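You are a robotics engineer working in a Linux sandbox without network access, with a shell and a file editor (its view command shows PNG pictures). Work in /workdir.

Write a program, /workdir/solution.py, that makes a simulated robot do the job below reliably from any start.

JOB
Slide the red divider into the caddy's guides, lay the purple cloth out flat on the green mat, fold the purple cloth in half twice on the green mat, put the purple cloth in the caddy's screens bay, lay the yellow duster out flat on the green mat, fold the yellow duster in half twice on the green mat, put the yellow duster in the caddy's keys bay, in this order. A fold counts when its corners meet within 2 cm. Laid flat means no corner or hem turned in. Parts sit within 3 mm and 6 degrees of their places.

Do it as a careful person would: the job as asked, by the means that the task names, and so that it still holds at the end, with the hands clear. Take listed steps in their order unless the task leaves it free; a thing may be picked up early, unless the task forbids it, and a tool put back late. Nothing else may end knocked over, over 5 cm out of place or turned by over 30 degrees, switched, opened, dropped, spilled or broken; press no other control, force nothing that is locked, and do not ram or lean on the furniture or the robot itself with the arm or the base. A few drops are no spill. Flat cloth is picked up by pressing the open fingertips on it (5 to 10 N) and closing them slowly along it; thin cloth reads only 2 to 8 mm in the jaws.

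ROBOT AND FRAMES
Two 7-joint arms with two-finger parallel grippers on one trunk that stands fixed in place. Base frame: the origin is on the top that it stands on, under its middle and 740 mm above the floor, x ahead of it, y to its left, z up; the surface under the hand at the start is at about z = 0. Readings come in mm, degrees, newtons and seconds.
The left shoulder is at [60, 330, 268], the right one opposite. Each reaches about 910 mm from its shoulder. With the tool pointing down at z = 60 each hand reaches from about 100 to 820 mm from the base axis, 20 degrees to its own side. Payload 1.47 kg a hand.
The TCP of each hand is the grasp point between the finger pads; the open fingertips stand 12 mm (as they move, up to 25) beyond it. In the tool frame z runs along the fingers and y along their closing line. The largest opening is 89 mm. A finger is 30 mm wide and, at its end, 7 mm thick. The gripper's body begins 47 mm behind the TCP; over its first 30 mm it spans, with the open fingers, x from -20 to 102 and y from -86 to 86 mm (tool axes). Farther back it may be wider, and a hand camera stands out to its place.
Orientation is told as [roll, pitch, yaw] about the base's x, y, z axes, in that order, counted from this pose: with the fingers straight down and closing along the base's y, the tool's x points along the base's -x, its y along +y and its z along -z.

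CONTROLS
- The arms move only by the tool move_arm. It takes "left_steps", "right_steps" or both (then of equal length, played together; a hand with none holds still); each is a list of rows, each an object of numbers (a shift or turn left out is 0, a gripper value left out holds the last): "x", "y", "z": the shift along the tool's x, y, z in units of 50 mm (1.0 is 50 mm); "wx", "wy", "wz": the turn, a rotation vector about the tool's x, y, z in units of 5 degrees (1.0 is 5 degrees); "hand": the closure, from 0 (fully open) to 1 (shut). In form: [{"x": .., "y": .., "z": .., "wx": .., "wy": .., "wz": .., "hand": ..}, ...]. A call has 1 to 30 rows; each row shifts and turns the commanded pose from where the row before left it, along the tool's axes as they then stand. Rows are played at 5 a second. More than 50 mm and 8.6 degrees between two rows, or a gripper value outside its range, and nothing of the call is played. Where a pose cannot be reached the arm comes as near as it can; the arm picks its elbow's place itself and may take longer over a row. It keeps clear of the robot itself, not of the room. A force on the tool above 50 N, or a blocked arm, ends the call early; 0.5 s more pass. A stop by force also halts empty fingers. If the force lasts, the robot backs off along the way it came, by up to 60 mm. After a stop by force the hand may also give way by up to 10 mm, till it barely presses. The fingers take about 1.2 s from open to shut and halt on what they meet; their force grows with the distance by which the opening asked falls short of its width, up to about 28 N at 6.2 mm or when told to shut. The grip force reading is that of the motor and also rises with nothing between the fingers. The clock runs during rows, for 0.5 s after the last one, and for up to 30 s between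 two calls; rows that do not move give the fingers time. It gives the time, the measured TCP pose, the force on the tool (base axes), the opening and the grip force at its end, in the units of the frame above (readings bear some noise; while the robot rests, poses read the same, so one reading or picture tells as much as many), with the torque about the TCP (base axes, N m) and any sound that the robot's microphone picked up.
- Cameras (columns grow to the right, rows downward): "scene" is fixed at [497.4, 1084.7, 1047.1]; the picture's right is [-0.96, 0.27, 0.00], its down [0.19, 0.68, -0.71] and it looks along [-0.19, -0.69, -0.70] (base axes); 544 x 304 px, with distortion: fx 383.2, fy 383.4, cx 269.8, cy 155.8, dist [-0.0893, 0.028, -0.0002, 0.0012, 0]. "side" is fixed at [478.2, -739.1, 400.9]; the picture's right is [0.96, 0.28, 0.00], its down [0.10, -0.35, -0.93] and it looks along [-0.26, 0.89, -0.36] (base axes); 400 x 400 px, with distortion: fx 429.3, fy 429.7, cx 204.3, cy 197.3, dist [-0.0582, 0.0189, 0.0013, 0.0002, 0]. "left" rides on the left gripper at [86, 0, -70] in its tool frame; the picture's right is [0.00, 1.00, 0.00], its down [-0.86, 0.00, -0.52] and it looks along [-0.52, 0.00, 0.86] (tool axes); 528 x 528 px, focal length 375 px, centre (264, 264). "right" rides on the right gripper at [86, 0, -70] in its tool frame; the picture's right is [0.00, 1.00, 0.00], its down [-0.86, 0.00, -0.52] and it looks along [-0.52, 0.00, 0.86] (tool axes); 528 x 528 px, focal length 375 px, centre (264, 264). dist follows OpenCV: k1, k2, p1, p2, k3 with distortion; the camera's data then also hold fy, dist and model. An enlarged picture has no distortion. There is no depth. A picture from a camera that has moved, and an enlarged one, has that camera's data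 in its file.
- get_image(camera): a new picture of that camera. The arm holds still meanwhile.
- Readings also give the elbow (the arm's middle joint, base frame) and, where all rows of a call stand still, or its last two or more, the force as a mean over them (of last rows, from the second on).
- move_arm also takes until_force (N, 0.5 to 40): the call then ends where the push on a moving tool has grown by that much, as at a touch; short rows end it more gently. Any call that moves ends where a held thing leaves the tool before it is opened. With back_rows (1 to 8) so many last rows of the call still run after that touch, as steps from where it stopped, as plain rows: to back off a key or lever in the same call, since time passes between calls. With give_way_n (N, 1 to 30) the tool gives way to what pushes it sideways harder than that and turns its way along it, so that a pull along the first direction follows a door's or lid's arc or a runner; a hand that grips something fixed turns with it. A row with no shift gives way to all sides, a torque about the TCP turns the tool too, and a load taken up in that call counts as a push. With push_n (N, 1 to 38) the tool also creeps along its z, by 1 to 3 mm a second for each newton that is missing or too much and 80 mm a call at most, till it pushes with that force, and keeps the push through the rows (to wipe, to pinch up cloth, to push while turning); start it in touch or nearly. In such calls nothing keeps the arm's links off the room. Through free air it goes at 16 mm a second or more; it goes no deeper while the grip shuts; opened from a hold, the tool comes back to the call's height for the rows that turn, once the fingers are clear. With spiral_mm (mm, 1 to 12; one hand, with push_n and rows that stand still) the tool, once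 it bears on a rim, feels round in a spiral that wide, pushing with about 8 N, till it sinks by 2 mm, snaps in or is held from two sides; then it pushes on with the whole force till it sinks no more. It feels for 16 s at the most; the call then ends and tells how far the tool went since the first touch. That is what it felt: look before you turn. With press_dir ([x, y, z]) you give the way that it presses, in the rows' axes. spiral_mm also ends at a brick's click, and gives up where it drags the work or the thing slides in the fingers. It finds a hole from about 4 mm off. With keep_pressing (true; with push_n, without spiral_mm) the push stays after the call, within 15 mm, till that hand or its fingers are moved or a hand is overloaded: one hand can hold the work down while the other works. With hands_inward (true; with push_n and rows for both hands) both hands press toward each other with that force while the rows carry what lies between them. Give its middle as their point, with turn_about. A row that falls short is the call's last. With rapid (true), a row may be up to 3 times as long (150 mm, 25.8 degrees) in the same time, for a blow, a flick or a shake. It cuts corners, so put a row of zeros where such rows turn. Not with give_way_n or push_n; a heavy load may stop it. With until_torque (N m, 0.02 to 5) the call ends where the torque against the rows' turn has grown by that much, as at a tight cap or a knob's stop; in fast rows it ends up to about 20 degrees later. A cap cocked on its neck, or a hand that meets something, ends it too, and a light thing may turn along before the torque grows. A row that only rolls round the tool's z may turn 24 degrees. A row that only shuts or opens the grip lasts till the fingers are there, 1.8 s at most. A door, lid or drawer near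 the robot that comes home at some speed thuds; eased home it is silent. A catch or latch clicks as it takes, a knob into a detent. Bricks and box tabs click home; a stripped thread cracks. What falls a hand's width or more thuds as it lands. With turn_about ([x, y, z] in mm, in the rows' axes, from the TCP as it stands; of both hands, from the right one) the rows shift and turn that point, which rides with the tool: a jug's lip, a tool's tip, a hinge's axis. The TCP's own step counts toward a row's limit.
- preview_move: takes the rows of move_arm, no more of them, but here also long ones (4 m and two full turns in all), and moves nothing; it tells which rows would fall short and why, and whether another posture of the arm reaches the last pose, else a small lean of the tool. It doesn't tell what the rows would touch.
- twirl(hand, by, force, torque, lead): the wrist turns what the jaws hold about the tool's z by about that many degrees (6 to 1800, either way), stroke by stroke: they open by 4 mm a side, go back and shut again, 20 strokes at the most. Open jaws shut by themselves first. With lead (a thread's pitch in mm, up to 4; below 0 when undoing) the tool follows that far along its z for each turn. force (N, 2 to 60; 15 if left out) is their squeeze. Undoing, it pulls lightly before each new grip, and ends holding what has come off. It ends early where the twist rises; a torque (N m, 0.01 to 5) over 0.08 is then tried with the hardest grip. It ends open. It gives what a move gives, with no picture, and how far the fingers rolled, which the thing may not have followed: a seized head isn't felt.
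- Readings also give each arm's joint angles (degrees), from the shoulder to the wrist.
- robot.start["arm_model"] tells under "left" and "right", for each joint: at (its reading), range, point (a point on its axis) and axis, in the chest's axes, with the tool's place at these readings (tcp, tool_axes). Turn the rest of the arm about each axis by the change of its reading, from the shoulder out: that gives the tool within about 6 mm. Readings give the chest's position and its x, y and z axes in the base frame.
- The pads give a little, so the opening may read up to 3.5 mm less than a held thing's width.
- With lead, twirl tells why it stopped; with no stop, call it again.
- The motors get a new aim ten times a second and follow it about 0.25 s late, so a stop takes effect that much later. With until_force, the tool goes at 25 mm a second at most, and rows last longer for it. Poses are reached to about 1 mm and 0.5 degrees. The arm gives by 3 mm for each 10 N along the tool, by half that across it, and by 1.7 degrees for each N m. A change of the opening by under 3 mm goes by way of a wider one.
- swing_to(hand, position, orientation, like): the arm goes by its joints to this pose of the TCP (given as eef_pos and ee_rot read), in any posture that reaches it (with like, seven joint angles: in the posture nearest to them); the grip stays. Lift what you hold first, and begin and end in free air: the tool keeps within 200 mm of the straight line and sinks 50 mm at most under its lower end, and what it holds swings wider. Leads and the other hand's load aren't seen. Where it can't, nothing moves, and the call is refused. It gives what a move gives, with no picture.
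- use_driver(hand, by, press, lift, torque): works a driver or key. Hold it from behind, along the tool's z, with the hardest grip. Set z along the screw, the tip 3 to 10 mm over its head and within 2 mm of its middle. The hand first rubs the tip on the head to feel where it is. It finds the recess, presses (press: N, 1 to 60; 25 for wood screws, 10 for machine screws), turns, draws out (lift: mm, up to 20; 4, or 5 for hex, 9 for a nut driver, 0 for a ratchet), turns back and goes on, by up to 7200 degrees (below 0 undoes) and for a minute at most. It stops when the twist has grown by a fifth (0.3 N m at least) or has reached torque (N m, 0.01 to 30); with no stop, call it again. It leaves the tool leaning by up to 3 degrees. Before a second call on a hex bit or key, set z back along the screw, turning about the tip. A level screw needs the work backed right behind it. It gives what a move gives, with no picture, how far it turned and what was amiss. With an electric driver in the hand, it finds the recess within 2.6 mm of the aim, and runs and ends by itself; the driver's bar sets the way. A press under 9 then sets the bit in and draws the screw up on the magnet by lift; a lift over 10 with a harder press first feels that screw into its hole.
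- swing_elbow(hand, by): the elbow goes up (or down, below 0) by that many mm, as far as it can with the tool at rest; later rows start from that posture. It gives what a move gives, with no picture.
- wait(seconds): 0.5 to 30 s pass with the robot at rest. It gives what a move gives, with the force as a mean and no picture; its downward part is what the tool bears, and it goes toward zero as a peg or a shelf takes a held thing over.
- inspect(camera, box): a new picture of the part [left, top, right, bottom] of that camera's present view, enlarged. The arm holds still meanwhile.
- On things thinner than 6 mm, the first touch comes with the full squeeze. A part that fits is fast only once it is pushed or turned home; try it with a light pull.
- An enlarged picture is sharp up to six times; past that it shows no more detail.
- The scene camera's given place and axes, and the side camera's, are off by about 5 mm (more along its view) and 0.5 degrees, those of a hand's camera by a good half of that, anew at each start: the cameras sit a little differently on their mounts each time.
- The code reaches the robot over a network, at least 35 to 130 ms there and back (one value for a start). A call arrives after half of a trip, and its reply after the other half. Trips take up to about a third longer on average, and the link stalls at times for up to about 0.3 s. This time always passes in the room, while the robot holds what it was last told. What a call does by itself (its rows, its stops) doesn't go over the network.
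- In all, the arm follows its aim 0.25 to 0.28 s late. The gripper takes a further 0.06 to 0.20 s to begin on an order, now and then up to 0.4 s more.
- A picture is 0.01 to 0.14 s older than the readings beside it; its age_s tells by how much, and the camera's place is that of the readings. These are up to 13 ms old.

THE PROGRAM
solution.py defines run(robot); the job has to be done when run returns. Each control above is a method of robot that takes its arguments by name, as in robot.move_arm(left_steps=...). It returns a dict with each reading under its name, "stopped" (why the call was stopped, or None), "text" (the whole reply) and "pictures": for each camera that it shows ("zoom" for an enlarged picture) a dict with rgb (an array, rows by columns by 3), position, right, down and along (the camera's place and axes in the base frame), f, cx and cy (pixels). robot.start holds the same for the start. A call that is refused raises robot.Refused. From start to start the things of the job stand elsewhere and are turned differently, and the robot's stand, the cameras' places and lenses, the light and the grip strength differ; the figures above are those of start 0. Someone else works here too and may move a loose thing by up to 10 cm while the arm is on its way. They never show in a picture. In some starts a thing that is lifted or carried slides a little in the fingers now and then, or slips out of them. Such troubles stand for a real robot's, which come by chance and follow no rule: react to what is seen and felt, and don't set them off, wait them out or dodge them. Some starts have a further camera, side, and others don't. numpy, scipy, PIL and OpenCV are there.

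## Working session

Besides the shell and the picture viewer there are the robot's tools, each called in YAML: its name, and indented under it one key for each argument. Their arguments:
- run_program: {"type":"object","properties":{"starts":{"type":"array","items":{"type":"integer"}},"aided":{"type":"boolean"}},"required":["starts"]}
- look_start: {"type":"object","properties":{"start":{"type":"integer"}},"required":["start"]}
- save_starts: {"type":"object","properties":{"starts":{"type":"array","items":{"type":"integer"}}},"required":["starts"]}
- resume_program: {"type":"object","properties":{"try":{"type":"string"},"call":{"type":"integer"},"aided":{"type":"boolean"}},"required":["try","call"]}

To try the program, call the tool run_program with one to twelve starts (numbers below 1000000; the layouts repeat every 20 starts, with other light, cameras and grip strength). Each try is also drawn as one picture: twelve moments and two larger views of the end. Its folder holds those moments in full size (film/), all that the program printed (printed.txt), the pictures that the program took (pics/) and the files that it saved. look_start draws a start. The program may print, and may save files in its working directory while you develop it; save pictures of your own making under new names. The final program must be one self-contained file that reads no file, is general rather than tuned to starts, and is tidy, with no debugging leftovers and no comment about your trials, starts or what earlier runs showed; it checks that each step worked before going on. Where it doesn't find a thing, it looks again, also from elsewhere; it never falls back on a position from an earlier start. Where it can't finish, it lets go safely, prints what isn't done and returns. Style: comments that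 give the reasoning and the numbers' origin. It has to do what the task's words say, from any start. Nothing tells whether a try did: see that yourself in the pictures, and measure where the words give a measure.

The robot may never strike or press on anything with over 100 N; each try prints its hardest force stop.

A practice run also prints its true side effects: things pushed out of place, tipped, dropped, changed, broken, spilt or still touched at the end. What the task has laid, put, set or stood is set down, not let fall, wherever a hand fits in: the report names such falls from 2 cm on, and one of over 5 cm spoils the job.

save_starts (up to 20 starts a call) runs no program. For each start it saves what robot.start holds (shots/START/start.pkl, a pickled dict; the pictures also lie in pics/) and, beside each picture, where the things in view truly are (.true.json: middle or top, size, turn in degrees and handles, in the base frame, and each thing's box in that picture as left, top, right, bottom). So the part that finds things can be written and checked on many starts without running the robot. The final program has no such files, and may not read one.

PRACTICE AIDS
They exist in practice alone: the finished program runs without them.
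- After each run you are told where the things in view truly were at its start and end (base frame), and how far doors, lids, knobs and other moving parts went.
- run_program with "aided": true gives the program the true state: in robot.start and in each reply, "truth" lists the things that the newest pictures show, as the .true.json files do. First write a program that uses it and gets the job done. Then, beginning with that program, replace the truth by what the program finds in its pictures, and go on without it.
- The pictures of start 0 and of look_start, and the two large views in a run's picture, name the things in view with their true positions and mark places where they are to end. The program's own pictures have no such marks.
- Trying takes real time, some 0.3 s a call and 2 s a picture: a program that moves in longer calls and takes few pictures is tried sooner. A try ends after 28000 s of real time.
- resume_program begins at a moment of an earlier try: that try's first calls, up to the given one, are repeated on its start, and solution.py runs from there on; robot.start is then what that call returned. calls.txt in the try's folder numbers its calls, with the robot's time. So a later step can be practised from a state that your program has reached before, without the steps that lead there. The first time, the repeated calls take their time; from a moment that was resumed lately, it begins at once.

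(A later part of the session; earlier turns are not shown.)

```bash
cd /workdir && cat src/p6*.py
```

```text
# ------------------------------------------------------------------- a cloth

OPT = dict(pn=5, pd=50, pin=45, pal=72, gap1=33, n1=8, dd=25, dgap=41, dn=8, turnr=0, lean=35.0, bite=28.0, heap=26.0, bite1=26.0, bite2=35.0, bite4=23.0, inset0=12, turn=105, lay1=15, slide=1.3, tilt=2.0, force=10, force2=10, iron_tilt=1.5, iron_n=5, irons=(0.25, 0.06, 0.44), flap=27, past=14, inset1=22, taut=1, flip=0, smfirst=1, grip2=48, lead=4, lead4=2, irons2=(0.5, 0.12, 0.88), lean2=35, arc=(0.37, 0.24, 0), arc2=(0.46, 0.34, 0), tries=7, again=1, peek=1)  # DEV


def fingertips(xy, z, yaw, lean=UPRIGHT, gap=None, rows=1):
    """The waypoint that puts the fingertips, not the TCP, at a place."""
    return Way(at(xy, z) - tool_axes(yaw, lean)[:, 2] * FINGERTIP, yaw, lean, gap, None, rows)


def jaws_along(direction, near):
    """The yaw, near another, at which the fingers close along a direction."""
    return nearest(heading(direction) + 90, near, 180)


def clearance(grips):
    """The room between the two hands; grips maps each to (spot, yaw).  Seen from above, a hand
    lies within 55 mm of its axis, its two knuckles and a point toward its camera."""
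    cores = [spot + np.array([[0, 0], [0, 31], [0, -31], [-72, 0]]) @ [toward(yaw), toward(yaw + 90)]
             for spot, yaw in grips.values()]
    return cKDTree(cores[0]).query(cores[1])[0].min() - 2 * 55


def within_travel(hand, spot, yaw):
    return np.clip(yaw, easy_yaw(hand, spot) - 166, easy_yaw(hand, spot) + 166)


class Cloth:
    """Spreads, folds and stows one cloth."""

    INSET = 22  # from a corner to the middle of a finger, which is 30 mm wide
    # Laying hanging cloth down: (distance before the end, height) as shares of its
    # length.  The hands run ahead of the slack, so the cloth is always drawn straight.
    LAYING = ((1.12, 1.04), (0.92, 0.84), (0.68, 0.65), (0.4, 0.39), (0.16, 0.13), (0.0, 0.0))
    # Drawing the packet over the rim: (distance past the bay's middle, height) of the fingertips.
    STOWING = ((-112, 130), (-60, 95), (-20, 60), (14, 42), (38, 14))

    def __init__(self, bench, colour, name):
        self.bench, self.arms, self.eyes = bench, bench.arms, bench.eyes
        self.colour, self.name = colour, name
        self.ahead, self.left = bench.mat.axes
        self.home = bench.mat.middle + 31 * self.ahead - 24 * self.left
        self.apart = {hand: heading(self.ahead) - 180 + 90 * SIDE[hand] for hand in HANDS}  # yaws with the cameras outward
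        self.bite = {}
        self.last_seen = None

    # Seeing

    def shape_in(self, picture, layers=1):
        z = MAT_TOP + 1 + CLOTH_LAYER * layers
        blobs = picture.blobs(self.colour, z, 4000)
        return Shape(picture, blobs[0], z) if blobs else None

    def find(self, spot, layers=1):
        """The cloth's shape from straight above, wherever it lies."""
        def from_above(spot):
            hand = self.bench.hand_for(spot)
            self.eyes.go_to(hand, at(spot, 430), nearest(self.bench.mat.angle, easy_yaw(hand, spot), 90))
            return self.shape_in(self.eyes.snap(hand, at(spot, 0), 440 if layers < 4 else 260), layers)

        for place in self.bench.sightings(self.colour, 4000, spot):
            for _ in range(3):
                shape = from_above(place)
                if shape is None:
                    break
                if shape.whole and length(shape.middle - place) < 80:
                    tlog(self.colour)  # DEV
                    log("SHAPE k%03d cover" % CALLS[0], shape.cover, "corners", shape.corners.round().astype(int).tolist(), "sides", shape.sides(), "missing", shape.missing(), "crooked", shape.crooked())  # DEV
                    self.last_seen = shape.middle
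                    return shape
                place = shape.middle
        raise Unfinished(f"the {self.name} is not to be seen")

    def peek(self, mark, hand="left"):  # DEV
        if OPT["peek"]: self.eyes.snap(hand); tlog(self.colour); log("AT", mark, "k%03d" % CALLS[0])  # DEV

    # Working with the fingertips

    def approach(self, hand, spot, yaw, lean, gap):
        """The way to a spot on the table, ending just over it."""
        height = max(self.arms.place(hand)[2] - FINGERTIP, 75)
        return [Way(z=height + FINGERTIP), fingertips(spot, min(height, 110), yaw, lean, gap),
                fingertips(spot, 18, yaw, lean, gap, 3)]

    def stroke(self, strokes, forces, lead=0.0):
        """Press the fingertips on the cloth and take their gap through some stages, each with its
        force.  strokes maps a hand to (pin, outward, yaw, tilt, gaps): the inner finger stays at
        pin and holds the cloth, the outer one moves.  tilt lowers the outer finger by that angle."""
        arms = self.arms
        if not arms.go({hand: self.approach(hand, pin + out * gaps[0] / 2, yaw, out * tilt, gaps[0])
                        for hand, (pin, out, yaw, tilt, gaps) in strokes.items()}, rest=1):
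            return False
        arms.go({hand: fingertips(pin + out * gaps[0] / 2, 7, yaw, out * tilt, rows=3)
                 for hand, (pin, out, yaw, tilt, gaps) in strokes.items()})
        for stage, force in enumerate(forces):
            paths = {}
            for hand, (_, out, _, _, gaps) in strokes.items():
                first, last = gaps[stage:stage + 2]
                start = arms.place(hand)[:2] - out * lead * (stage == 0)
                # Steps of under 3 mm would make the fingers open first.
                paths[hand] = [Way(rows=1 if stage else 6)] + [
                    Way(start + out * (gap - first) / 2, gap=gap)
                    for gap in np.linspace(first, last, int(abs(last - first) / 4) + 1)[1:]]
            arms.go(paths, push_n=force)
        return True

    def holds(self, *hands):
        """One layer reads 1.2 mm or more, empty jaws 0.5 mm or less, the caddy's wall over 12."""
        return all(0.7 < self.arms.gap(hand) < 12 for hand in hands)

    def take(self, grips, bite, force, lead=0.0, tilt=2.0):
        """Pinch up hems; grips maps a hand to (edge, yaw).  The outer finger rides on the
        mat and pushes the edge, with all its layers, into a loop between the pads."""
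        arms = self.arms
        # Cloth that lies crosswise props the jaws open, and then they hold the outer layer alone.
        for depth, thickest in ((bite, 6), (bite + 8, 6), (bite + 3, 12)):
            if not self.stroke({hand: (edge.place + edge.inward * depth, -edge.inward, yaw, tilt, (depth + 8, depth / 2, 0))
                                for hand, (edge, yaw) in grips.items()}, (force, 6), lead):
                break
            arms.go({hand: Way(arms.place(hand) + at(2 * edge.inward, 12), gap=0) for hand, (edge, _) in grips.items()}, step=7, rest=1)
            self.bite.update(dict.fromkeys(grips, depth))
            log("TAKE", depth, {h: arms.gap(h) for h in grips})  # DEV
            grips = {hand: grip for hand, grip in grips.items() if not self.holds(hand) or arms.gap(hand) > thickest}
            if not grips:
                return True
            self.let_go(*grips)
        return False

    def let_go(self, *hands):
        """Open a little and draw the fingers off along their own length."""
        arms = self.arms
        paths = {}
        for hand in hands:
            back = arms.place(hand) - 45 * tool_axes(arms.yaw(hand), arms.aim[hand][4:])[:, 2]
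            paths[hand] = [Way(gap=arms.gap(hand) + 12), Way(back, rows=3), Way(z=max(back[2], 110))]
        arms.go(paths)

    def slide(self, moves, force, gap=60, turn=0.0):
        """Press both fingertips on the topmost layer and move it; moves maps a hand to (spot, shift, yaw)."""
        if self.stroke({hand: (spot, np.zeros(2), yaw, 0, [gap]) for hand, (spot, _, yaw) in moves.items()}, []):
            self.arms.go({hand: [Way(rows=8), Way(spot + shift, yaw + turn)] for hand, (spot, shift, yaw) in moves.items()},
                         step=3, push_n=force)
        self.rise(*moves)

    def rise(self, *hands):
        """Lift hands off the cloth.  The robot may take that for the loss of a thing and stop, so it is told twice."""
        if not self.arms.go({hand: Way(z=100) for hand in hands}):
            self.arms.go({hand: Way(z=100) for hand in hands})

    def iron(self, grips, reach=57):
        """Stroke the cloth outward to where its edge is to be, so that what has curled over lies flat again."""
        log("IRON")  # DEV
        self.stroke({hand: (edge.place + edge.inward * reach, -edge.inward, yaw, -OPT["iron_tilt"], (4, reach))
                     for hand, (edge, yaw) in grips.items()}, [OPT["iron_n"]])
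        self.rise(*grips)

    # Spreading

    def lay(self, ends, yaws, way, drop, lean=0.0, step=30):
        """Lay hanging cloth down along a direction, so that the fingertips come to these ends."""
        self.lower({hand: [fingertips(spot, MAT_TOP + 9 + drop * z, within_travel(hand, spot, yaws[hand]),
                                      self.ahead * np.interp(e, (0, 0.92), (lean, 12 * max(0, way @ self.ahead))))
                           for e, z in self.LAYING for spot in [end - drop * e * way]] for hand, end in ends.items()}, step)
        return self.holds(*ends)

    def stretch(self, over, across, yaws):
        """Lift the cloth with both hands over a spot and pull it taut along a direction.  Returns their distance."""
        arms = self.arms
        places = [arms.place(hand)[:2] for hand in HANDS]
        middle, slack = np.mean(places, 0), length(places[0] - places[1]) - 3
        swing = nearest(heading(places[0] - places[1]) - heading(across), 0)
        arms.go({hand: [Way(at(middle + (over - middle) * f + SIDE[hand] * slack / 2 * toward(heading(across) + swing * (1 - f)),
                               100 + 220 * min(1, 1.5 * f)), np.interp(f, (0, 1), (arms.yaw(hand), yaws[hand])), UPRIGHT)
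                        for f in np.linspace(0, 1, 5)] for hand in HANDS}, step=40, rest=1)
        return self.tauten()

    def tauten(self):
        """Move the hands apart until the cloth between them pulls.  Returns their distance, less the overrun."""
        arms = self.arms
        middle = (arms.place("left") + arms.place("right")) / 2
        if self.holds(*HANDS):
            arms.go({hand: Way(middle + 170 * unit(arms.place(hand) - middle)) for hand in HANDS}, step=3, until_force=2)
        log("SPAN", length(arms.place("left") - arms.place("right")) - 5, arms.gap("left"), arms.gap("right"))  # DEV
        return min(length(arms.place("left") - arms.place("right")) - 5, 310)

    def draw_out(self, hand, yaw):
        """Let the cloth hang free from one hand and draw it across the mat, to the near left."""
        way = toward(heading(self.left) + 35)
        end = self.home + 45 * self.left + 150 * way
        start = end - 380 * way
        self.arms.go({hand: [Way(z=100), Way(at((self.arms.place(hand)[:2] + self.home) / 2, 380)),
                             Way(at(start, 420), within_travel(hand, start, yaw), UPRIGHT)]}, step=35, rest=4)
        return self.holds(hand) and self.lay({hand: end}, {hand: yaw}, 1.1 * way, 310)

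    def ridge_grip(self, hand, shape, tip, liking=None):
        """The grip (place, yaw) that pinches a ridge along the line that halves a tip, or None."""
        inward = unit(sum(unit(shape.point(tip + way * 30) - shape.point(tip + way * 4)) for way in (1, -1)))
        place = shape.point(tip) + OPT["dd"] * inward
        yaw = nearest(heading(inward), liking or easy_yaw(hand, place))
        if liking and abs(yaw - liking) > 110:
            yaw = nearest(yaw, liking, 180)
        yaw = within_travel(hand, place, yaw)
        hands = {hand: (place, yaw), None: (self.arms.place(OTHER[hand])[:2], self.arms.yaw(OTHER[hand]))}
        if clearance(hands) > 15 and self.bench.free(place) and self.bench.reaches(hand, place):
            return Edge(place, np.zeros(2)), yaw

    def corner_grip(self, hand, shape, tip, inset, liking=None):
        """The grip (hem, yaw) at a tip, or None.  The camera is to stand off beyond the tip:
        then the hem runs toward the other hand without a twist when the cloth is stretched."""
        grips = []
        for way in (1, -1):
            hem = shape.hem(tip, way, inset)
            straight = wanted = nearest(heading(hem.inward) - 90 * way, liking or easy_yaw(hand, hem.place))
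            if liking and abs(wanted - liking) > 110:
                wanted = nearest(wanted, liking, 180)
            yaw = within_travel(hand, hem.place, wanted)
            hands = {hand: (hem.place + 30 * hem.inward, yaw), None: (self.arms.place(OTHER[hand])[:2], self.arms.yaw(OTHER[hand]))}
            if clearance(hands) > 15 and self.bench.free(hem.place) and self.bench.reaches(hand, hem.place):
                cost = (abs(straight - liking) / 3 if liking else 15 * way) + abs(yaw - wanted) - min(shape.straight(tip, way), 48)
                grips.append((cost, hem, yaw))
        return min(grips, key=lambda grip: grip[0])[1:] if grips else None

    def trailing(self, way):
        """The shape of the cloth that the left hand holds, and the two tips that lie farthest that way."""
        shape = self.shape_in(self.eyes.look("right", at(self.home + 70 * unit(self.ahead - self.left), 400)))
        tlog(self.colour); log("SHAPE k%03d" % CALLS[0])  # DEV
        return shape, sorted(shape.tips() if shape else [], key=lambda tip: -shape.point(tip) @ way)[:2]

    def take_trailing(self, way, ridge):
        shape, tips = self.trailing(way)
        for tip in tips:
            liking = nearest(heading(self.arms.place("left")[:2] - shape.point(tip)), self.apart["right"])
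            grip = self.ridge_grip("right", shape, tip, liking) if ridge else self.corner_grip("right", shape, tip, OPT["inset0"], liking)
            log("TRAIL", grip)  # DEV
            if grip:
                return self.take({"right": grip}, *((OPT["dgap"] - 8, OPT["dn"]) if ridge else (OPT["bite1"], OPT["force"])))
        return False

    def part_layers(self):
        """Slide the upper layer back from the farthest tip, so that the lower one can be taken alone.
        It is turned about the left hand, since a hem that is pushed lengthwise puckers."""
        shape, tips = self.trailing(self.ahead)
        for tip in tips[:1]:
            log("NOTE part")  # DEV
            along = unit(self.arms.place("left")[:2] - shape.point(tip))
            spot = shape.point(tip) + OPT["pal"] * along + OPT["pin"] * perp(along)
            self.slide({"right": (spot, OPT["pd"] * perp(along), jaws_along(along, self.apart["right"]))}, OPT["pn"])

    def unfurl(self, shape, skip):
        """Open the cloth.  When it is drawn along by one corner, the opposite one trails last; drawn
        by these two, a third one does.  Held by the first and the third, it hangs open."""
        hand = self.bench.hand_for(shape.middle)
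        tips = sorted(shape.tips(), key=shape.cornerlike, reverse=True)
        grips = [grip for tip in tips for grip in [self.corner_grip(hand, shape, tip, OPT["inset0"])] if grip]
< truncated lines 255-266 >
... * self.left
            if not self.lay({h: end + SIDE[h] * span / 2 * self.left for h in HANDS}, self.apart, -OPT["slide"] * self.ahead, 185):
                return
            self.let_go("right")
            self.part_layers()
            if not self.take_trailing(self.ahead, ridge=False):
                return
            span = self.stretch(self.home, self.left, self.apart)
        # The left hand holds the upper layer's hem; turning it outward, as far as there is room, swings that layer open.
        yaws = {hand: self.apart[hand] - SIDE[hand] * np.interp(span, (150, 195), (0, turn)) for hand, turn in zip(HANDS, (OPT["turn"], OPT["turnr"]))}
        span = self.stretch(self.home, self.left, yaws)
        end = self.home + 100 * self.ahead
        self.lay({h: end + SIDE[h] * span / 2 * self.left for h in HANDS}, yaws, self.ahead, 235)

    def side_plans(self, shape):
        """Grips of both hands at the ends of a bare side, their yaws once it runs across and how
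        far they are off its middle; the best come first."""
        plans = []
        for (flaw, first, last), inward in itertools.product(shape.bare_sides(), (None, *HANDS)):
            ends = {"left": (first, 1), "right": (last, -1)}
            normal = unit(perp(shape.point(last) - shape.point(first)))
            swing = nearest(heading(normal) - heading(self.ahead), 0)
            insets = {hand: next((inset for inset in range(self.INSET, 60, 6) if self.bench.reaches(hand, shape.hem(*end, inset).place + 10 * normal)), 60)
                      for hand, end in ends.items()}
            # The cameras are best turned away from each other, but the wrists' travel may forbid it.
            yaws = {hand: yaw - 180 * SIDE[hand] * (hand == inward) for hand, yaw in self.apart.items()}
            grips = {hand: (Edge(shape.hem(*end, insets[hand]).place, normal), yaws[hand] + swing) for hand, end in ends.items()}
            if (abs(swing) < 105 and clearance({hand: (hem.place, yaw) for hand, (hem, yaw) in grips.items()}) > 14
                    and all(yaw == within_travel(hand, hem.place, yaw) and self.bench.free(hem.place) for hand, (hem, yaw) in grips.items())):
                cost = flaw + abs(swing + 20) / 8 + 4 * bool(inward) + sum(insets.values()) / 2
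                plans.append((cost, grips, yaws, (insets["right"] - insets["left"]) / 2))
        return [plan[1:] for plan in sorted(plans, key=lambda plan: plan[0])[:5]]

    def lay_by_side(self, shape):
        """Lift the cloth by a side, so that it hangs open, and lay it on the mat the other way up.
        False if no side can be taken."""
        for grips, yaws, aside in self.side_plans(shape):
            if self.arms.can({hand: self.approach(hand, hem.place + 10 * hem.inward, yaw, UPRIGHT, 36)
                              for hand, (hem, yaw) in grips.items()}):
                log("PLAN", {h: (g[0].place.round().tolist(), round(g[1])) for h, g in grips.items()}, aside)  # DEV
                if self.take(grips, OPT["bite"], OPT["force"]):
                    break
                self.let_go(*HANDS)
        else:
            return False
        span = self.stretch(self.home, self.left, yaws)
        far = self.home + CLOTH_SIDE / 2 * self.ahead
        if self.lay({hand: far - OPT["flap"] * self.ahead + (aside + SIDE[hand] * span / 2) * self.left
                     for hand in HANDS}, yaws, self.ahead, CLOTH_SIDE - 20, OPT["lean"]):
            self.let_go(*HANDS)
            self.iron_hem(Edge(far, -self.ahead))
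        return True

    def iron_hem(self, middle):
        """Iron a whole hem with both hands; a part that is left standing would pull the rest up again."""
        for first in OPT["irons"]:
            self.iron({hand: (middle._replace(place=middle.place + perp(middle.inward) * CLOTH_SIDE * (share - 0.5)),
                              jaws_along(middle.inward, self.apart[hand])) for hand, share in zip(HANDS, (first, first + 0.5))})

    def lacking(self, shape):
        """Places on the full square, each with how far the cloth stays short of it; the worst come first."""
        square = Rect.around(shape.outline)
        corners = square._replace(size=np.maximum(square.size - 4, CLOTH_SIDE - 4)).corners
        edges = [Edge(a + (b - a) * share, unit(perp(b - a))) for a, b in zip(corners, np.roll(corners, -1, 0))
                 for share in np.linspace(0.06, 0.94, 7)]
        lacks = [length(shape.point(shape.index(edge.place)) - edge.place) for edge in edges]
        log("LACKS", np.array(lacks).round())  # DEV
        return sorted(zip(lacks, edges), key=lambda pair: -pair[0])

    def smooth(self, shape):
        """Iron the hems where they lack most.  Ironing where it is not needed only makes wrinkles."""
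        places = self.lacking(shape)[:3]
        for lack, edge in places:
            if lack > max(5, 0.45 * places[0][0]):
                hand = self.bench.hand_for(edge.place + 20 * edge.inward)
                self.iron({hand: (edge, jaws_along(edge.inward, easy_yaw(hand, edge.place)))})

    def tug(self, shape, direction):
        """Slide the cloth a little by its leading hem.  That draws out wrinkles, and the trailing hem if it is turned under."""
        log("NOTE tug")  # DEV
        edge = shape.side_edge(shape.side_toward(direction))
        hand = self.bench.hand_for(edge.place - 12 * edge.inward - 20 * self.ahead)
        self.slide({hand: (edge.place + 20 * edge.inward, -32 * edge.inward, jaws_along(perp(edge.inward), easy_yaw(hand, edge.place)))}, 7)

    def lower(self, paths, step=30):
        """Follow paths that end on the table.  If the cloth leaves one hand, which stops
        the move, the other still sets it down."""
        if not self.arms.go(paths, step=step):
            self.arms.go({hand: path[-1] for hand, path in paths.items()}, step=5, until_force=8)

    def flat(self, shape, tolerance):
        return shape.sides().min() > CLOTH_SIDE - 4 - tolerance and max(*shape.missing(), *shape.crooked()) < tolerance

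    def spread(self, spot):
        """Lay the cloth out flat on the mat.  A measure that has not helped gives way to a more thorough one."""
        smoothed = laid = unfurled = 0
        for attempt in range(OPT["tries"]):
            shape = self.find(spot)
            spot = self.home
            if self.flat(shape, min(4 + 2 * smoothed, 8) + attempt / 6):
                if self.bench.mat.outside(shape.outline).max() < 0:
                    log("FLAT")  # DEV
                    return shape
                self.tug(shape, self.bench.mat.middle - shape.middle)
            elif shape.cover > 0.88 and smoothed < 4:
                if smoothed % 2:
                    self.smooth(shape)
                else:
                    self.tug(shape, self.lacking(shape)[0][1].inward if smoothed else -self.ahead)
                smoothed += 1
            elif shape.cover > 0.55 and laid < 4 and self.lay_by_side(shape):
                smoothed, laid = 1, laid + 1
            else:
                self.unfurl(shape, unfurled // 2)
                smoothed, laid, unfurled = 0, 0, unfurled + 1
            self.let_go(*HANDS)
        raise Unfinished(f"the {self.name} does not lie flat")

    # Folding

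    def arc(self, start, end, yaws, leans, shares, heights):
        """Waypoints of a fold.  The arc stays inside the half circle round the crease, so that
        the half that is carried hangs slack and does not pull at the half that lies."""
        return [fingertips(start + (end - start) * f, MAT_TOP + 8 + 3 * f + length(end - start) * np.interp(abs(f - 0.5), (0, 0.25, 0.5), heights),
                           np.interp(f, (0, 1), yaws), leans[f > 0.5] * abs(2 * f - 1)) for f in shares]

    def neat(self, shape, size):
        """Whether the outline is a clean rectangle of that size.  A corner that misses its fellow by
        2 cm makes it 2 cm longer along the crease or 1 cm wider across it, or leaves a hem crooked."""
        excess = np.sort(shape.sides()) - np.repeat(size, 2)
        log("NEAT", excess, shape.missing().max(), shape.crooked().max())  # DEV
        return (-12 < excess.min() and np.all(excess < np.repeat(size, 2) * 0.025 + 5.5)
                and shape.missing().max() < 12 and shape.crooked().max() < 7)

    def first_fold(self, shape):
        """Both hands pinch up the middle line until the halves hang together, and lay them
        down ahead.  No hem is touched, so none curls.  Returns the strip, or None."""
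        grips = {}
        for hand in HANDS:
            side = shape.side_edge(shape.side_toward(SIDE[hand] * self.left))
            # 1 mm is added since the far hem, which was held, looks a little short.
            spot = shape.crossings(side.place + OPT["inset1"] * side.inward, perp(side.inward)).mean(0) + self.ahead
            spot = spot + OPT.get("inject", {}).get(hand, 0) * self.ahead  # DEV
            grips[hand] = (Edge(spot, np.zeros(2)), jaws_along(perp(side.inward), self.apart[hand]))
        end = self.bench.mat.middle + 108 * self.ahead - 22 * self.left
        log("GRIP1", *[g[0].place for g in grips.values()])  # DEV
        if self.take(grips, OPT["gap1"] - 8, OPT["n1"]):
            self.peek("A")  # DEV
            self.arms.go({hand: Way(z=CLOTH_SIDE / 2 + FINGERTIP + 20) for hand in HANDS}, step=15, rest=1)
            self.peek("B")  # DEV
            span = self.tauten()
            ends = {hand: end + SIDE[hand] * span / 2 * self.left for hand in HANDS}
            # The halves would shift on each other if they met the mat while they swing.
            self.arms.go({hand: Way(ends[hand] - 155 * self.ahead, self.apart[hand]) for hand in HANDS}, step=10, rest=8)
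            self.peek("C")  # DEV
            self.lay(ends, self.apart, 1.3 * self.ahead, CLOTH_SIDE / 2 - 20, OPT["lean"], OPT["lay1"])
            self.peek("D")  # DEV
        self.let_go(*HANDS)
        strip = self.find(end - 45 * self.ahead, 2)
        log("FOLD1")  # DEV
        return strip if self.neat(strip, (CLOTH_SIDE / 2, CLOTH_SIDE)) or OPT["again"] == 1 and strip.cover < 0.56 else None

    def second_fold(self, strip):
        """The left hand carries the strip's right end over to its left end.  Two hands have no room
        there; it holds near the middle, and the cloth is stiff enough for the corners to follow.
        Returns the packet, or None."""
        arms, hand = self.arms, "left"
        self.bench.park("right")
        end = strip.side_toward(-self.left)
        share = OPT["grip2"] / 126
        hem, goal = strip.side_edge(end, share), strip.side_edge(end + 2, 1 - share)
        yaw = jaws_along(hem.inward, easy_yaw(hand, strip.middle))
        if not self.take({hand: (hem, yaw)}, OPT["bite2"], OPT["force2"], OPT["lead"]):
            return None
        if OPT["peek"]: self.eyes.snap(hand, arms.place(hand) - (0, 0, 20), 150); tlog(self.colour); log("JAWS k%03d" % CALLS[0])  # DEV
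        self.lower({hand: self.arc(arms.place(hand)[:2], goal.place + goal.inward * (self.bite[hand] + 8),
                                   (yaw, jaws_along(goal.inward, yaw)), (np.zeros(2), -goal.inward * OPT["lean2"]), (0.25, 0.5, 0.75, 1), OPT["arc2"])}, 18)
        held = self.holds(hand)
        # It is set down short of its goal.  The end lacks twice what the new crease lies off the strip's middle.
        seen = held and self.shape_in(self.eyes.look("right", at(strip.middle, 360)), 4)
        if seen:
            beyond, aside = ((seen.outline - strip.corners.mean(0)) @ np.array([goal.inward, perp(goal.inward)]).T).T
            crease = beyond[(np.abs(aside) < 50) & (np.abs(beyond) < 30)]
            lack = 2 * np.median(crease) + OPT["past"] if len(crease) else 0
            tlog(self.colour); log("NOTE lack%.0f" % lack)  # DEV
            arms.go({hand: Way(arms.place(hand)[:2] - max(lack, 0) * goal.inward)}, step=4, rest=1)
            self.bench.park("right")
        self.let_go(hand)
        if held:
            if OPT["peek"]: self.find(strip.middle + CLOTH_SIDE / 4 * self.left, 4); log("PEEK2")  # DEV
            for share in OPT["irons2"]:
                self.iron({hand: (strip.side_edge(end + 2, share), yaw)}, self.bite[hand] + 21)
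        packet = self.find(strip.middle + CLOTH_SIDE / 4 * self.left, 4)
        log("FOLD2")  # DEV
        return packet if self.neat(packet, (CLOTH_SIDE / 2, CLOTH_SIDE / 2)) or OPT["again"] == 1 and packet.cover < 0.33 else None

    # Stowing

    def stow(self, packet, end):
        """Take the packet by its thick fold, where no layer can fall open, and draw it over the rim
        into the bay at that end of the caddy, which makes all its layers trail the same way."""
        arms, bench, hand = self.arms, self.bench, "right"
        bench.park("left")
        edge = packet.side_edge(packet.side_toward(-self.left))
        # From the outer end of the caddy the camera has the divider in view.
        yaw = nearest(jaws_along(edge.inward, heading(-end * bench.caddy.axes[0])), easy_yaw(hand, packet.middle))
        if not self.take({hand: (edge, yaw)}, OPT["bite4"], 10, OPT["lead4"]):
            return False
        start = arms.place(hand)[:2]
        arms.go({hand: [fingertips(start + edge.inward * s, z, yaw) for s, z in ((10, 50), (40, 95), (60, 170))]}, step=20)
        for _ in range(3):
            bay = bench.bay(end)
            way = toward(nearest(bay.angle + 90, heading(-edge.inward), 180))
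            yaw = jaws_along(way, yaw)
            arms.go({hand: fingertips(bay.middle - way * 115, 170, yaw)}, step=30, rest=2)
            if not bench.track_caddy():
                self.lower({hand: [fingertips(self.home + way * s, z, yaw) for s, z in self.STOWING]}, 12)
                self.let_go(hand)
                raise Unfinished("the caddy is not to be seen")
            tlog(self.colour); log("HANG")  # DEV
            if length(bench.bay(end).corners - bay.corners) < 16:
                break
        bay = bench.bay(end)
        if self.holds(hand):
            self.lower({hand: [fingertips(bay.middle + way * s, z, yaw) for s, z in self.STOWING]}, 12)
        self.let_go(hand)
        packet = self.find(bay.middle, 4)
        log("STOWED", bay.outside(packet.outline).max())  # DEV
        return OPT["again"] == 1 or bay.outside(packet.outline).max() < 0 and packet.sides().max() < CLOTH_SIDE / 2 + 16 and packet.cover > 0.21

    def put_away(self, end):
        """Spread, fold and stow the cloth; whatever goes wrong, it is spread anew."""
        spot = self.bench.glimpse(self.colour, 4000, self.home)
        for _ in range(OPT["again"]):
            strip = self.first_fold(self.spread(spot))
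            packet = strip and self.second_fold(strip)
            if packet and self.stow(packet, end):
                return
            spot = self.last_seen
            log("AGAIN")  # DEV
        raise Unfinished(f"the {self.name} does not stay folded")
```

```bash
cd /workdir && sed -n 250,270p src/p6.py; cat src/p2.py src/p4.py src/p7.py
```

```text
        """Open the cloth.  When it is drawn along by one corner, the opposite one trails last; drawn
        by these two, a third one does.  Held by the first and the third, it hangs open."""
        hand = self.bench.hand_for(shape.middle)
        tips = sorted(shape.tips(), key=shape.cornerlike, reverse=True)
        grips = [grip for tip in tips for grip in [self.corner_grip(hand, shape, tip, OPT["inset0"])] if grip]
        if grips:
            hem, yaw = grips[skip % len(grips)]
        else:
            hem = self.bench.free_spot(shape)
            yaw = jaws_along(hem.inward, easy_yaw(hand, hem.place))
        log("DRAG", hem, yaw)  # DEV
        if not (self.take({hand: (hem, yaw)}, OPT["heap"], OPT["force"]) and self.draw_out(hand, self.apart[hand])
                and hand == "left" and self.take_trailing(0.5 * self.ahead - self.left, ridge=True)):
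            return
        span = self.stretch(self.home + 40 * self.ahead, self.left, self.apart)
        if span > CLOTH_SIDE:
            end = self.home - 60 * self.ahead + 22 * self.left
            if not self.lay({h: end + SIDE[h] * span / 2 * self.left for h in HANDS}, self.apart, -OPT["slide"] * self.ahead, 185):
                return
            self.let_go("right")
            self.part_layers()
# ------------------------------------------------------------------- cameras

# Each colour as a score that is positive on it, from r = (R - G) / sum and
# b = (B - G) / sum with the table balanced to grey.  The limits lie half way
# between the table (0, 0) or the mat (-0.15, -0.05) and purple (0.06, 0.19),
# yellow (0.08, -0.24) or red (0.33, 0); second terms shut out wood and blue.
COLOURS = {
    "green": lambda r, b: np.minimum(-r - 0.07, 0.04 - b),
    "purple": lambda r, b: np.minimum(b + 0.3 * r - 0.08, r + 0.09),
    "yellow": lambda r, b: np.minimum(-b - 0.14, -b - 1.7 * r),
    "red": lambda r, b: r - 0.12 - np.abs(b),
}


class Picture:
    """A picture with its camera; mount corrects the camera's place and axes."""

    def __init__(self, raw, mount=np.zeros(6), white=None):
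        self.raw = raw
        rgb = cv2.GaussianBlur(raw["rgb"].astype(np.float32), (0, 0), 0.7)
        if white is None:
            pale = (rgb.min(2) > 0.7 * rgb.max(2)) & (rgb.min(2) > 60)
            white = np.median(rgb[pale], 0) if pale.any() else np.ones(3)
        self.white = white
        self.rgb = (rgb * white.mean() / white).astype(np.float32)
        self.centre = np.array([raw["cx"], raw["cy"]])
        self.remount(mount)

    def remount(self, mount):
        axes = np.array([self.raw[name] for name in ("right", "down", "along")]).T
        self.place = self.raw["position"] + axes @ mount[:3]
        self.axes = axes @ turned(mount[3:])

    def pixels(self, points):
        local = (points - self.place) @ self.axes
        return self.centre + self.raw["f"] * local[..., :2] / np.maximum(local[..., 2:], 1)

    def rays(self, pixels):
        return (pixels - self.centre) / self.raw["f"] @ self.axes.T[:2] + self.axes[:, 2]

    def on_level(self, pixels, z):
        rays = self.rays(pixels)
        return self.place[:2] + rays[..., :2] * (z - self.place[2]) / np.minimum(rays[..., 2:], -1e-3)

    def margin(self, pixels):
        """How many pixels from the picture's border."""
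        return np.minimum(pixels, self.rgb.shape[1::-1] - pixels).min(-1)

    def plan(self, rect, z, scale):
        """A level rectangle's brightness, with scale pixels a mm, and each pixel's place."""
        u, v = ((np.arange(n) - (n - 1) / 2) / scale for n in np.round(rect.size * scale).astype(int))
        places = rect.middle + np.dstack(np.meshgrid(u, v)) @ rect.axes
        pixels = self.pixels(np.dstack([places, np.full(places.shape[:2], z)])) - 0.5
        return cv2.remap(self.rgb.mean(2), pixels.astype(np.float32), None, cv2.INTER_LINEAR), places

    def score(self, colour):
        red, green, blue = cv2.split(self.rgb)
        total = red + green + blue + 20  # 20 keeps the grain of dark parts colourless
        return COLOURS[colour]((red - green) / total, (blue - green) / total)

    def blobs(self, colour, z, least):
        """Outlines, in fractions of pixels, of the patches of over least mm2, largest first."""
        score = self.score(colour)
        slope = np.dstack(np.gradient(score)[::-1])
        mask = cv2.morphologyEx((score > 0).astype(np.uint8), cv2.MORPH_CLOSE, np.ones((3, 3)))
        found = []
        for contour in cv2.findContours(mask, cv2.RETR_EXTERNAL, cv2.CHAIN_APPROX_NONE)[0]:
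            u, v = contour[:, 0].T
            to_edge = -slope[v, u] * (score[v, u] / ((slope[v, u] ** 2).sum(1) + 1e-9))[:, None]
            pixels = contour[:, 0] + 0.5 + np.clip(to_edge, -1, 1)
            places = self.on_level(pixels, z)
            if WORKPLACE.outside(places.mean(0)) < 0 and area(places) > least:
                found.append(pixels)
        return sorted(found, key=area, reverse=True)


class Eyes:
    """The two hand cameras."""

    def __init__(self, robot, arms):
        self.robot, self.arms = robot, arms
        self.mount = {hand: np.zeros(6) for hand in HANDS}
        self.white = dict.fromkeys(HANDS)

    def snap(self, hand, point=None, width=None):
        """A picture from where the hand is, enlarged to that width round a point if one is given."""
        if point is None:
            raw = self.robot.get_image(camera=hand)["pictures"][hand]
        else:
            whole = self.robot.start["pictures"][hand]
            whole = FIRST_PICS[hand]  # DEV
            size = len(whole["rgb"])
            place, axes = self.arms.frame(hand)
            x, y, z = (point - place) @ axes - CAMERA_IN_TOOL
            scale = whole["f"] / (0.86 * z - 0.52 * x)  # 0.86, 0.52: the camera's tilt on the hand
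            half = np.clip(scale * width / 2, size / 12, size / 2)
            middle = np.clip(size / 2 + scale * np.array([y, -0.86 * x - 0.52 * z]), half, size - half)
            box = [int(v) for v in (*middle - half, *middle + half)]
            raw = self.robot.inspect(camera=hand, box=box)["pictures"]["zoom"]
        keep(hand, raw, self)  # DEV
        return Picture(raw, self.mount[hand], self.white[hand])

    def go_to(self, hand, camera, yaw=None, pitch=19.0, gap=WIDE_OPEN):
        """Put the camera at a place.  At a pitch of 19 degrees the part of the
        picture that the fingers leave free is centred straight below it."""
        yaw = easy_yaw(hand, camera) if yaw is None else nearest(yaw, easy_yaw(hand, camera))
        lean = toward(yaw) * pitch
        self.arms.go({hand: Way(camera - tool_axes(yaw, lean) @ CAMERA_IN_TOOL, yaw, lean, gap)}, rest=2)

    def look(self, hand, *view, **options):
        self.go_to(hand, *view, **options)
        return self.snap(hand)

    def calibrate(self, hand, spot):
        """Find the camera's true mount, as that for which the mat's edges seen from
        four sides fall on one rectangle.  Returns the rectangle."""
        turns = np.array([120, 40, -40, -120])
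        if self.arms.yaw(hand) < easy_yaw(hand, spot):
            turns = -turns
        pictures = [self.look(hand, at(spot, height), easy_yaw(hand, spot) + turn, pitch)
                    for turn, pitch, height in zip(turns, (14, 34, 30, 12), (370, 290, 400, 330))]
        self.white[hand] = np.median([p.white / p.white.mean() for p in pictures], 0)
        pictures = [p for p in pictures if p.blobs("green", MAT_TOP, 30000)]
        if len(pictures) < 3:
            return None
        edges = [p.blobs("green", MAT_TOP, 30000)[0] for p in pictures]
        edges = [e[p.margin(e) > 4][::3] for p, e in zip(pictures, edges)]

        def places(mount):
            for picture in pictures:
                picture.remount(mount)
            return np.vstack([p.on_level(e, MAT_TOP) for p, e in zip(pictures, edges)])

        def misfit(x, used):
            # The mount is known to within about 3 mm and 0.3 degrees.
            expected = x[:6] / [3, 3, 3, 0.3, 0.3, 0.3]
            return np.r_[Rect(x[6:8], x[8], x[9:]).outside(places(x[:6])[used]), expected]

        mat = Rect.around(places(np.zeros(6)))
        x = np.r_[np.zeros(6), mat.middle, mat.angle, mat.size]
        for limit in (12, 4, 1.5):  # sheds the edges of whatever hides a part of the mat
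            used = np.abs(misfit(x, slice(None))[:-6]) < limit
            x = least_squares(misfit, x, args=(used,)).x
        self.mount[hand] = x[:6]
        log("CALIB", hand, np.round(x, 2).tolist(), used.mean(), misfit(x, used).std())  # DEV
        return Rect(x[6:8], x[8], x[9:]) if used.mean() > 0.5 else None


# ------------------------------------------------------------ seeing a cloth

# A place on a cloth's outline and the way into the cloth from there.
Edge = namedtuple("Edge", "place inward")


class Shape:
    """A cloth as seen from above."""

    def __init__(self, picture, pixels, z):
        self.picture, self.z = picture, z
        self.whole = picture.margin(pixels).min() > 2
        points = picture.on_level(pixels, z)
        if cv2.contourArea(points.astype(np.float32), True) < 0:
            points = points[::-1]
        points = gaussian_filter1d(points, 1.0, axis=0, mode="wrap")
        points = np.vstack([points, points[:1]])
        way = np.r_[0, np.cumsum(np.linalg.norm(np.diff(points, axis=0), axis=1))]
        # Anticlockwise, a point for each mm.
        self.outline = np.stack([np.interp(np.arange(way[-1]), way, c) for c in points.T], 1)
        self.middle = self.outline.mean(0)
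        self.cover = area(self.outline) / CLOTH_SIDE ** 2
        self.corners = self.fit_corners()

    def fit_corners(self):
        """Where the lines through the middle parts of the four sides meet, anticlockwise."""
        corners = Rect.around(self.outline).corners
        for _ in range(2):
            normals, offsets = [], []
            for a, b in zip(corners, np.roll(corners, -1, 0)):
                along, depth = ((self.outline - a) @ v / length(b - a) ** 2 for v in (b - a, perp(b - a)))
                side = self.outline[(np.abs(along - 0.5) < 0.36) & (depth < 0.2)]
                if len(side) < 20:
                    return corners
                line = cv2.fitLine(side.astype(np.float32), cv2.DIST_L1, 0, 0.01, 0.01)[:, 0]
                normals.append(perp(line[:2]))
                offsets.append(normals[-1] @ line[2:])
            if max(abs(normals[i - 1] @ normals[i]) for i in range(4)) > 0.4:
                return corners
            corners = np.array([np.linalg.solve([normals[i - 1], normals[i]], [offsets[i - 1], offsets[i]])
                                for i in range(4)], float)
        return corners

    def sides(self):
        """The lengths of the sides; side i runs from corner i to the next."""
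        return np.linalg.norm(np.roll(self.corners, -1, 0) - self.corners, axis=1)

    def missing(self):
        """How far the cloth stays short of each corner."""
        return cKDTree(self.outline).query(self.corners)[0]

    def crooked(self):
        """How far each hem strays from its line."""
        lines = np.linspace(self.corners, np.roll(self.corners, -1, 0), 41)[5:-5]
        return cKDTree(self.outline).query(lines)[0].max(0)

    def side_edge(self, i, share=0.5):
        """The point at that share of side i."""
        a, b = self.corners[i % 4], self.corners[(i + 1) % 4]
        return Edge(a + (b - a) * share, unit(perp(b - a)))

    def side_toward(self, direction):
        return int(np.argmax((self.corners + np.roll(self.corners, -1, 0)) @ direction))

    def crossings(self, spot, direction):
        """Where a band, 24 mm wide, through a spot leaves the cloth: along a direction and against it."""
        along, aside = ((self.outline - spot) @ np.array([direction, perp(direction)]).T).T
        along = along[np.abs(aside) < 12]
        return np.array([spot + direction * np.median(along[way * (along - along.mean()) > 0]) for way in (1, -1)])

    def point(self, index):
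        return self.outline[np.mod(index, len(self.outline))]

    def index(self, place):
        return int(np.argmin(np.linalg.norm(self.outline - place, axis=1)))

    def turns(self, reach):
        """By how much the outline turns at each point, taken over that reach to either side."""
        a, b = self.outline - np.roll(self.outline, reach, 0), np.roll(self.outline, -reach, 0) - self.outline
        return np.degrees(np.arctan2(a[:, 0] * b[:, 1] - a[:, 1] * b[:, 0], (a * b).sum(1)))

    def tips(self):
        """The indices at which the outline turns by over 35 degrees."""
        turns = (self.turns(8) + self.turns(20)) / 2
        return np.flatnonzero((turns == maximum_filter1d(turns, 31, mode="wrap")) & (turns > 35))

    def cornerlike(self, tip):
        """The cloth's own corners stand far out and are square at any reach (78 degrees, with blur)."""
        return length(self.point(tip) - self.middle) - sum(abs(self.turns(reach)[tip] - 78) for reach in (8, 16, 24))

    def hem(self, tip, way, inset):
        """The edge at that inset from a tip, going anticlockwise (way 1) or clockwise (-1)."""
        edge = self.point(tip + way * (max(6, inset - 16) + np.arange(32)))
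        inward, middle = way * unit(perp(edge[-1] - edge[0])), self.point(tip + way * inset)
        return Edge(middle + inward * ((edge - middle) @ inward).min(), inward)

    def bulge(self, first, count):
        """How far a stretch of the outline strays from its chord."""
        points = self.point(first + np.sign(count) * np.arange(abs(count) + 1)) - self.point(first)
        return np.abs(points @ unit(perp(points[-1]))).max()

    def straight(self, tip, way):
        """How far the outline runs straight from a tip."""
        return next((count for count in range(20, 140, 4) if self.bulge(tip, way * count) > 7), 140) - 8

    def bare_sides(self):
        """The stretches (flaw, first tip, last tip) that look like a whole side between square corners."""
        found = []
        for first, last in itertools.permutations(self.tips(), 2):
            chord, count = self.point(last) - self.point(first), (last - first) % len(self.outline)
            if abs(length(chord) - CLOTH_SIDE + 8) < 28 and count < 1.15 * CLOTH_SIDE:
                skew = max(abs((self.point(tip + way * reach) - self.point(tip)) @ unit(chord))
                           for tip, way in ((first, -1), (last, 1)) for reach in (20, 45))
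                found.append((self.bulge(first, count) + skew + abs(length(chord) - CLOTH_SIDE + 4) / 2, first, last))
        log("BARE", [(round(f), self.point(a).round().tolist(), self.point(b).round().tolist()) for f, a, b in found])  # DEV
        return [side for side in found if side[0] < 42]


# -------------------------------------------------------------------- the job

def run(robot):
    bench = Bench(robot)
    steps = [("find the green mat", bench.find_mat),
             ("slide the red divider into the guides", lambda: Divider(bench).fit()),
             ("spread, fold and stow the purple cloth", lambda: Cloth(bench, "purple", "purple cloth").put_away(-1)),
             ("spread, fold and stow the yellow duster", lambda: Cloth(bench, "yellow", "yellow duster").put_away(1))]
    try:
        while steps:
            steps[0][1]()
            log("DONE", steps[0][0])  # DEV
            del steps[0]
    except (Unfinished, robot.Refused) as reason:
        print(f"Not done: {'; '.join(name for name, _ in steps)} ({reason})")
    bench.park(*HANDS)
```

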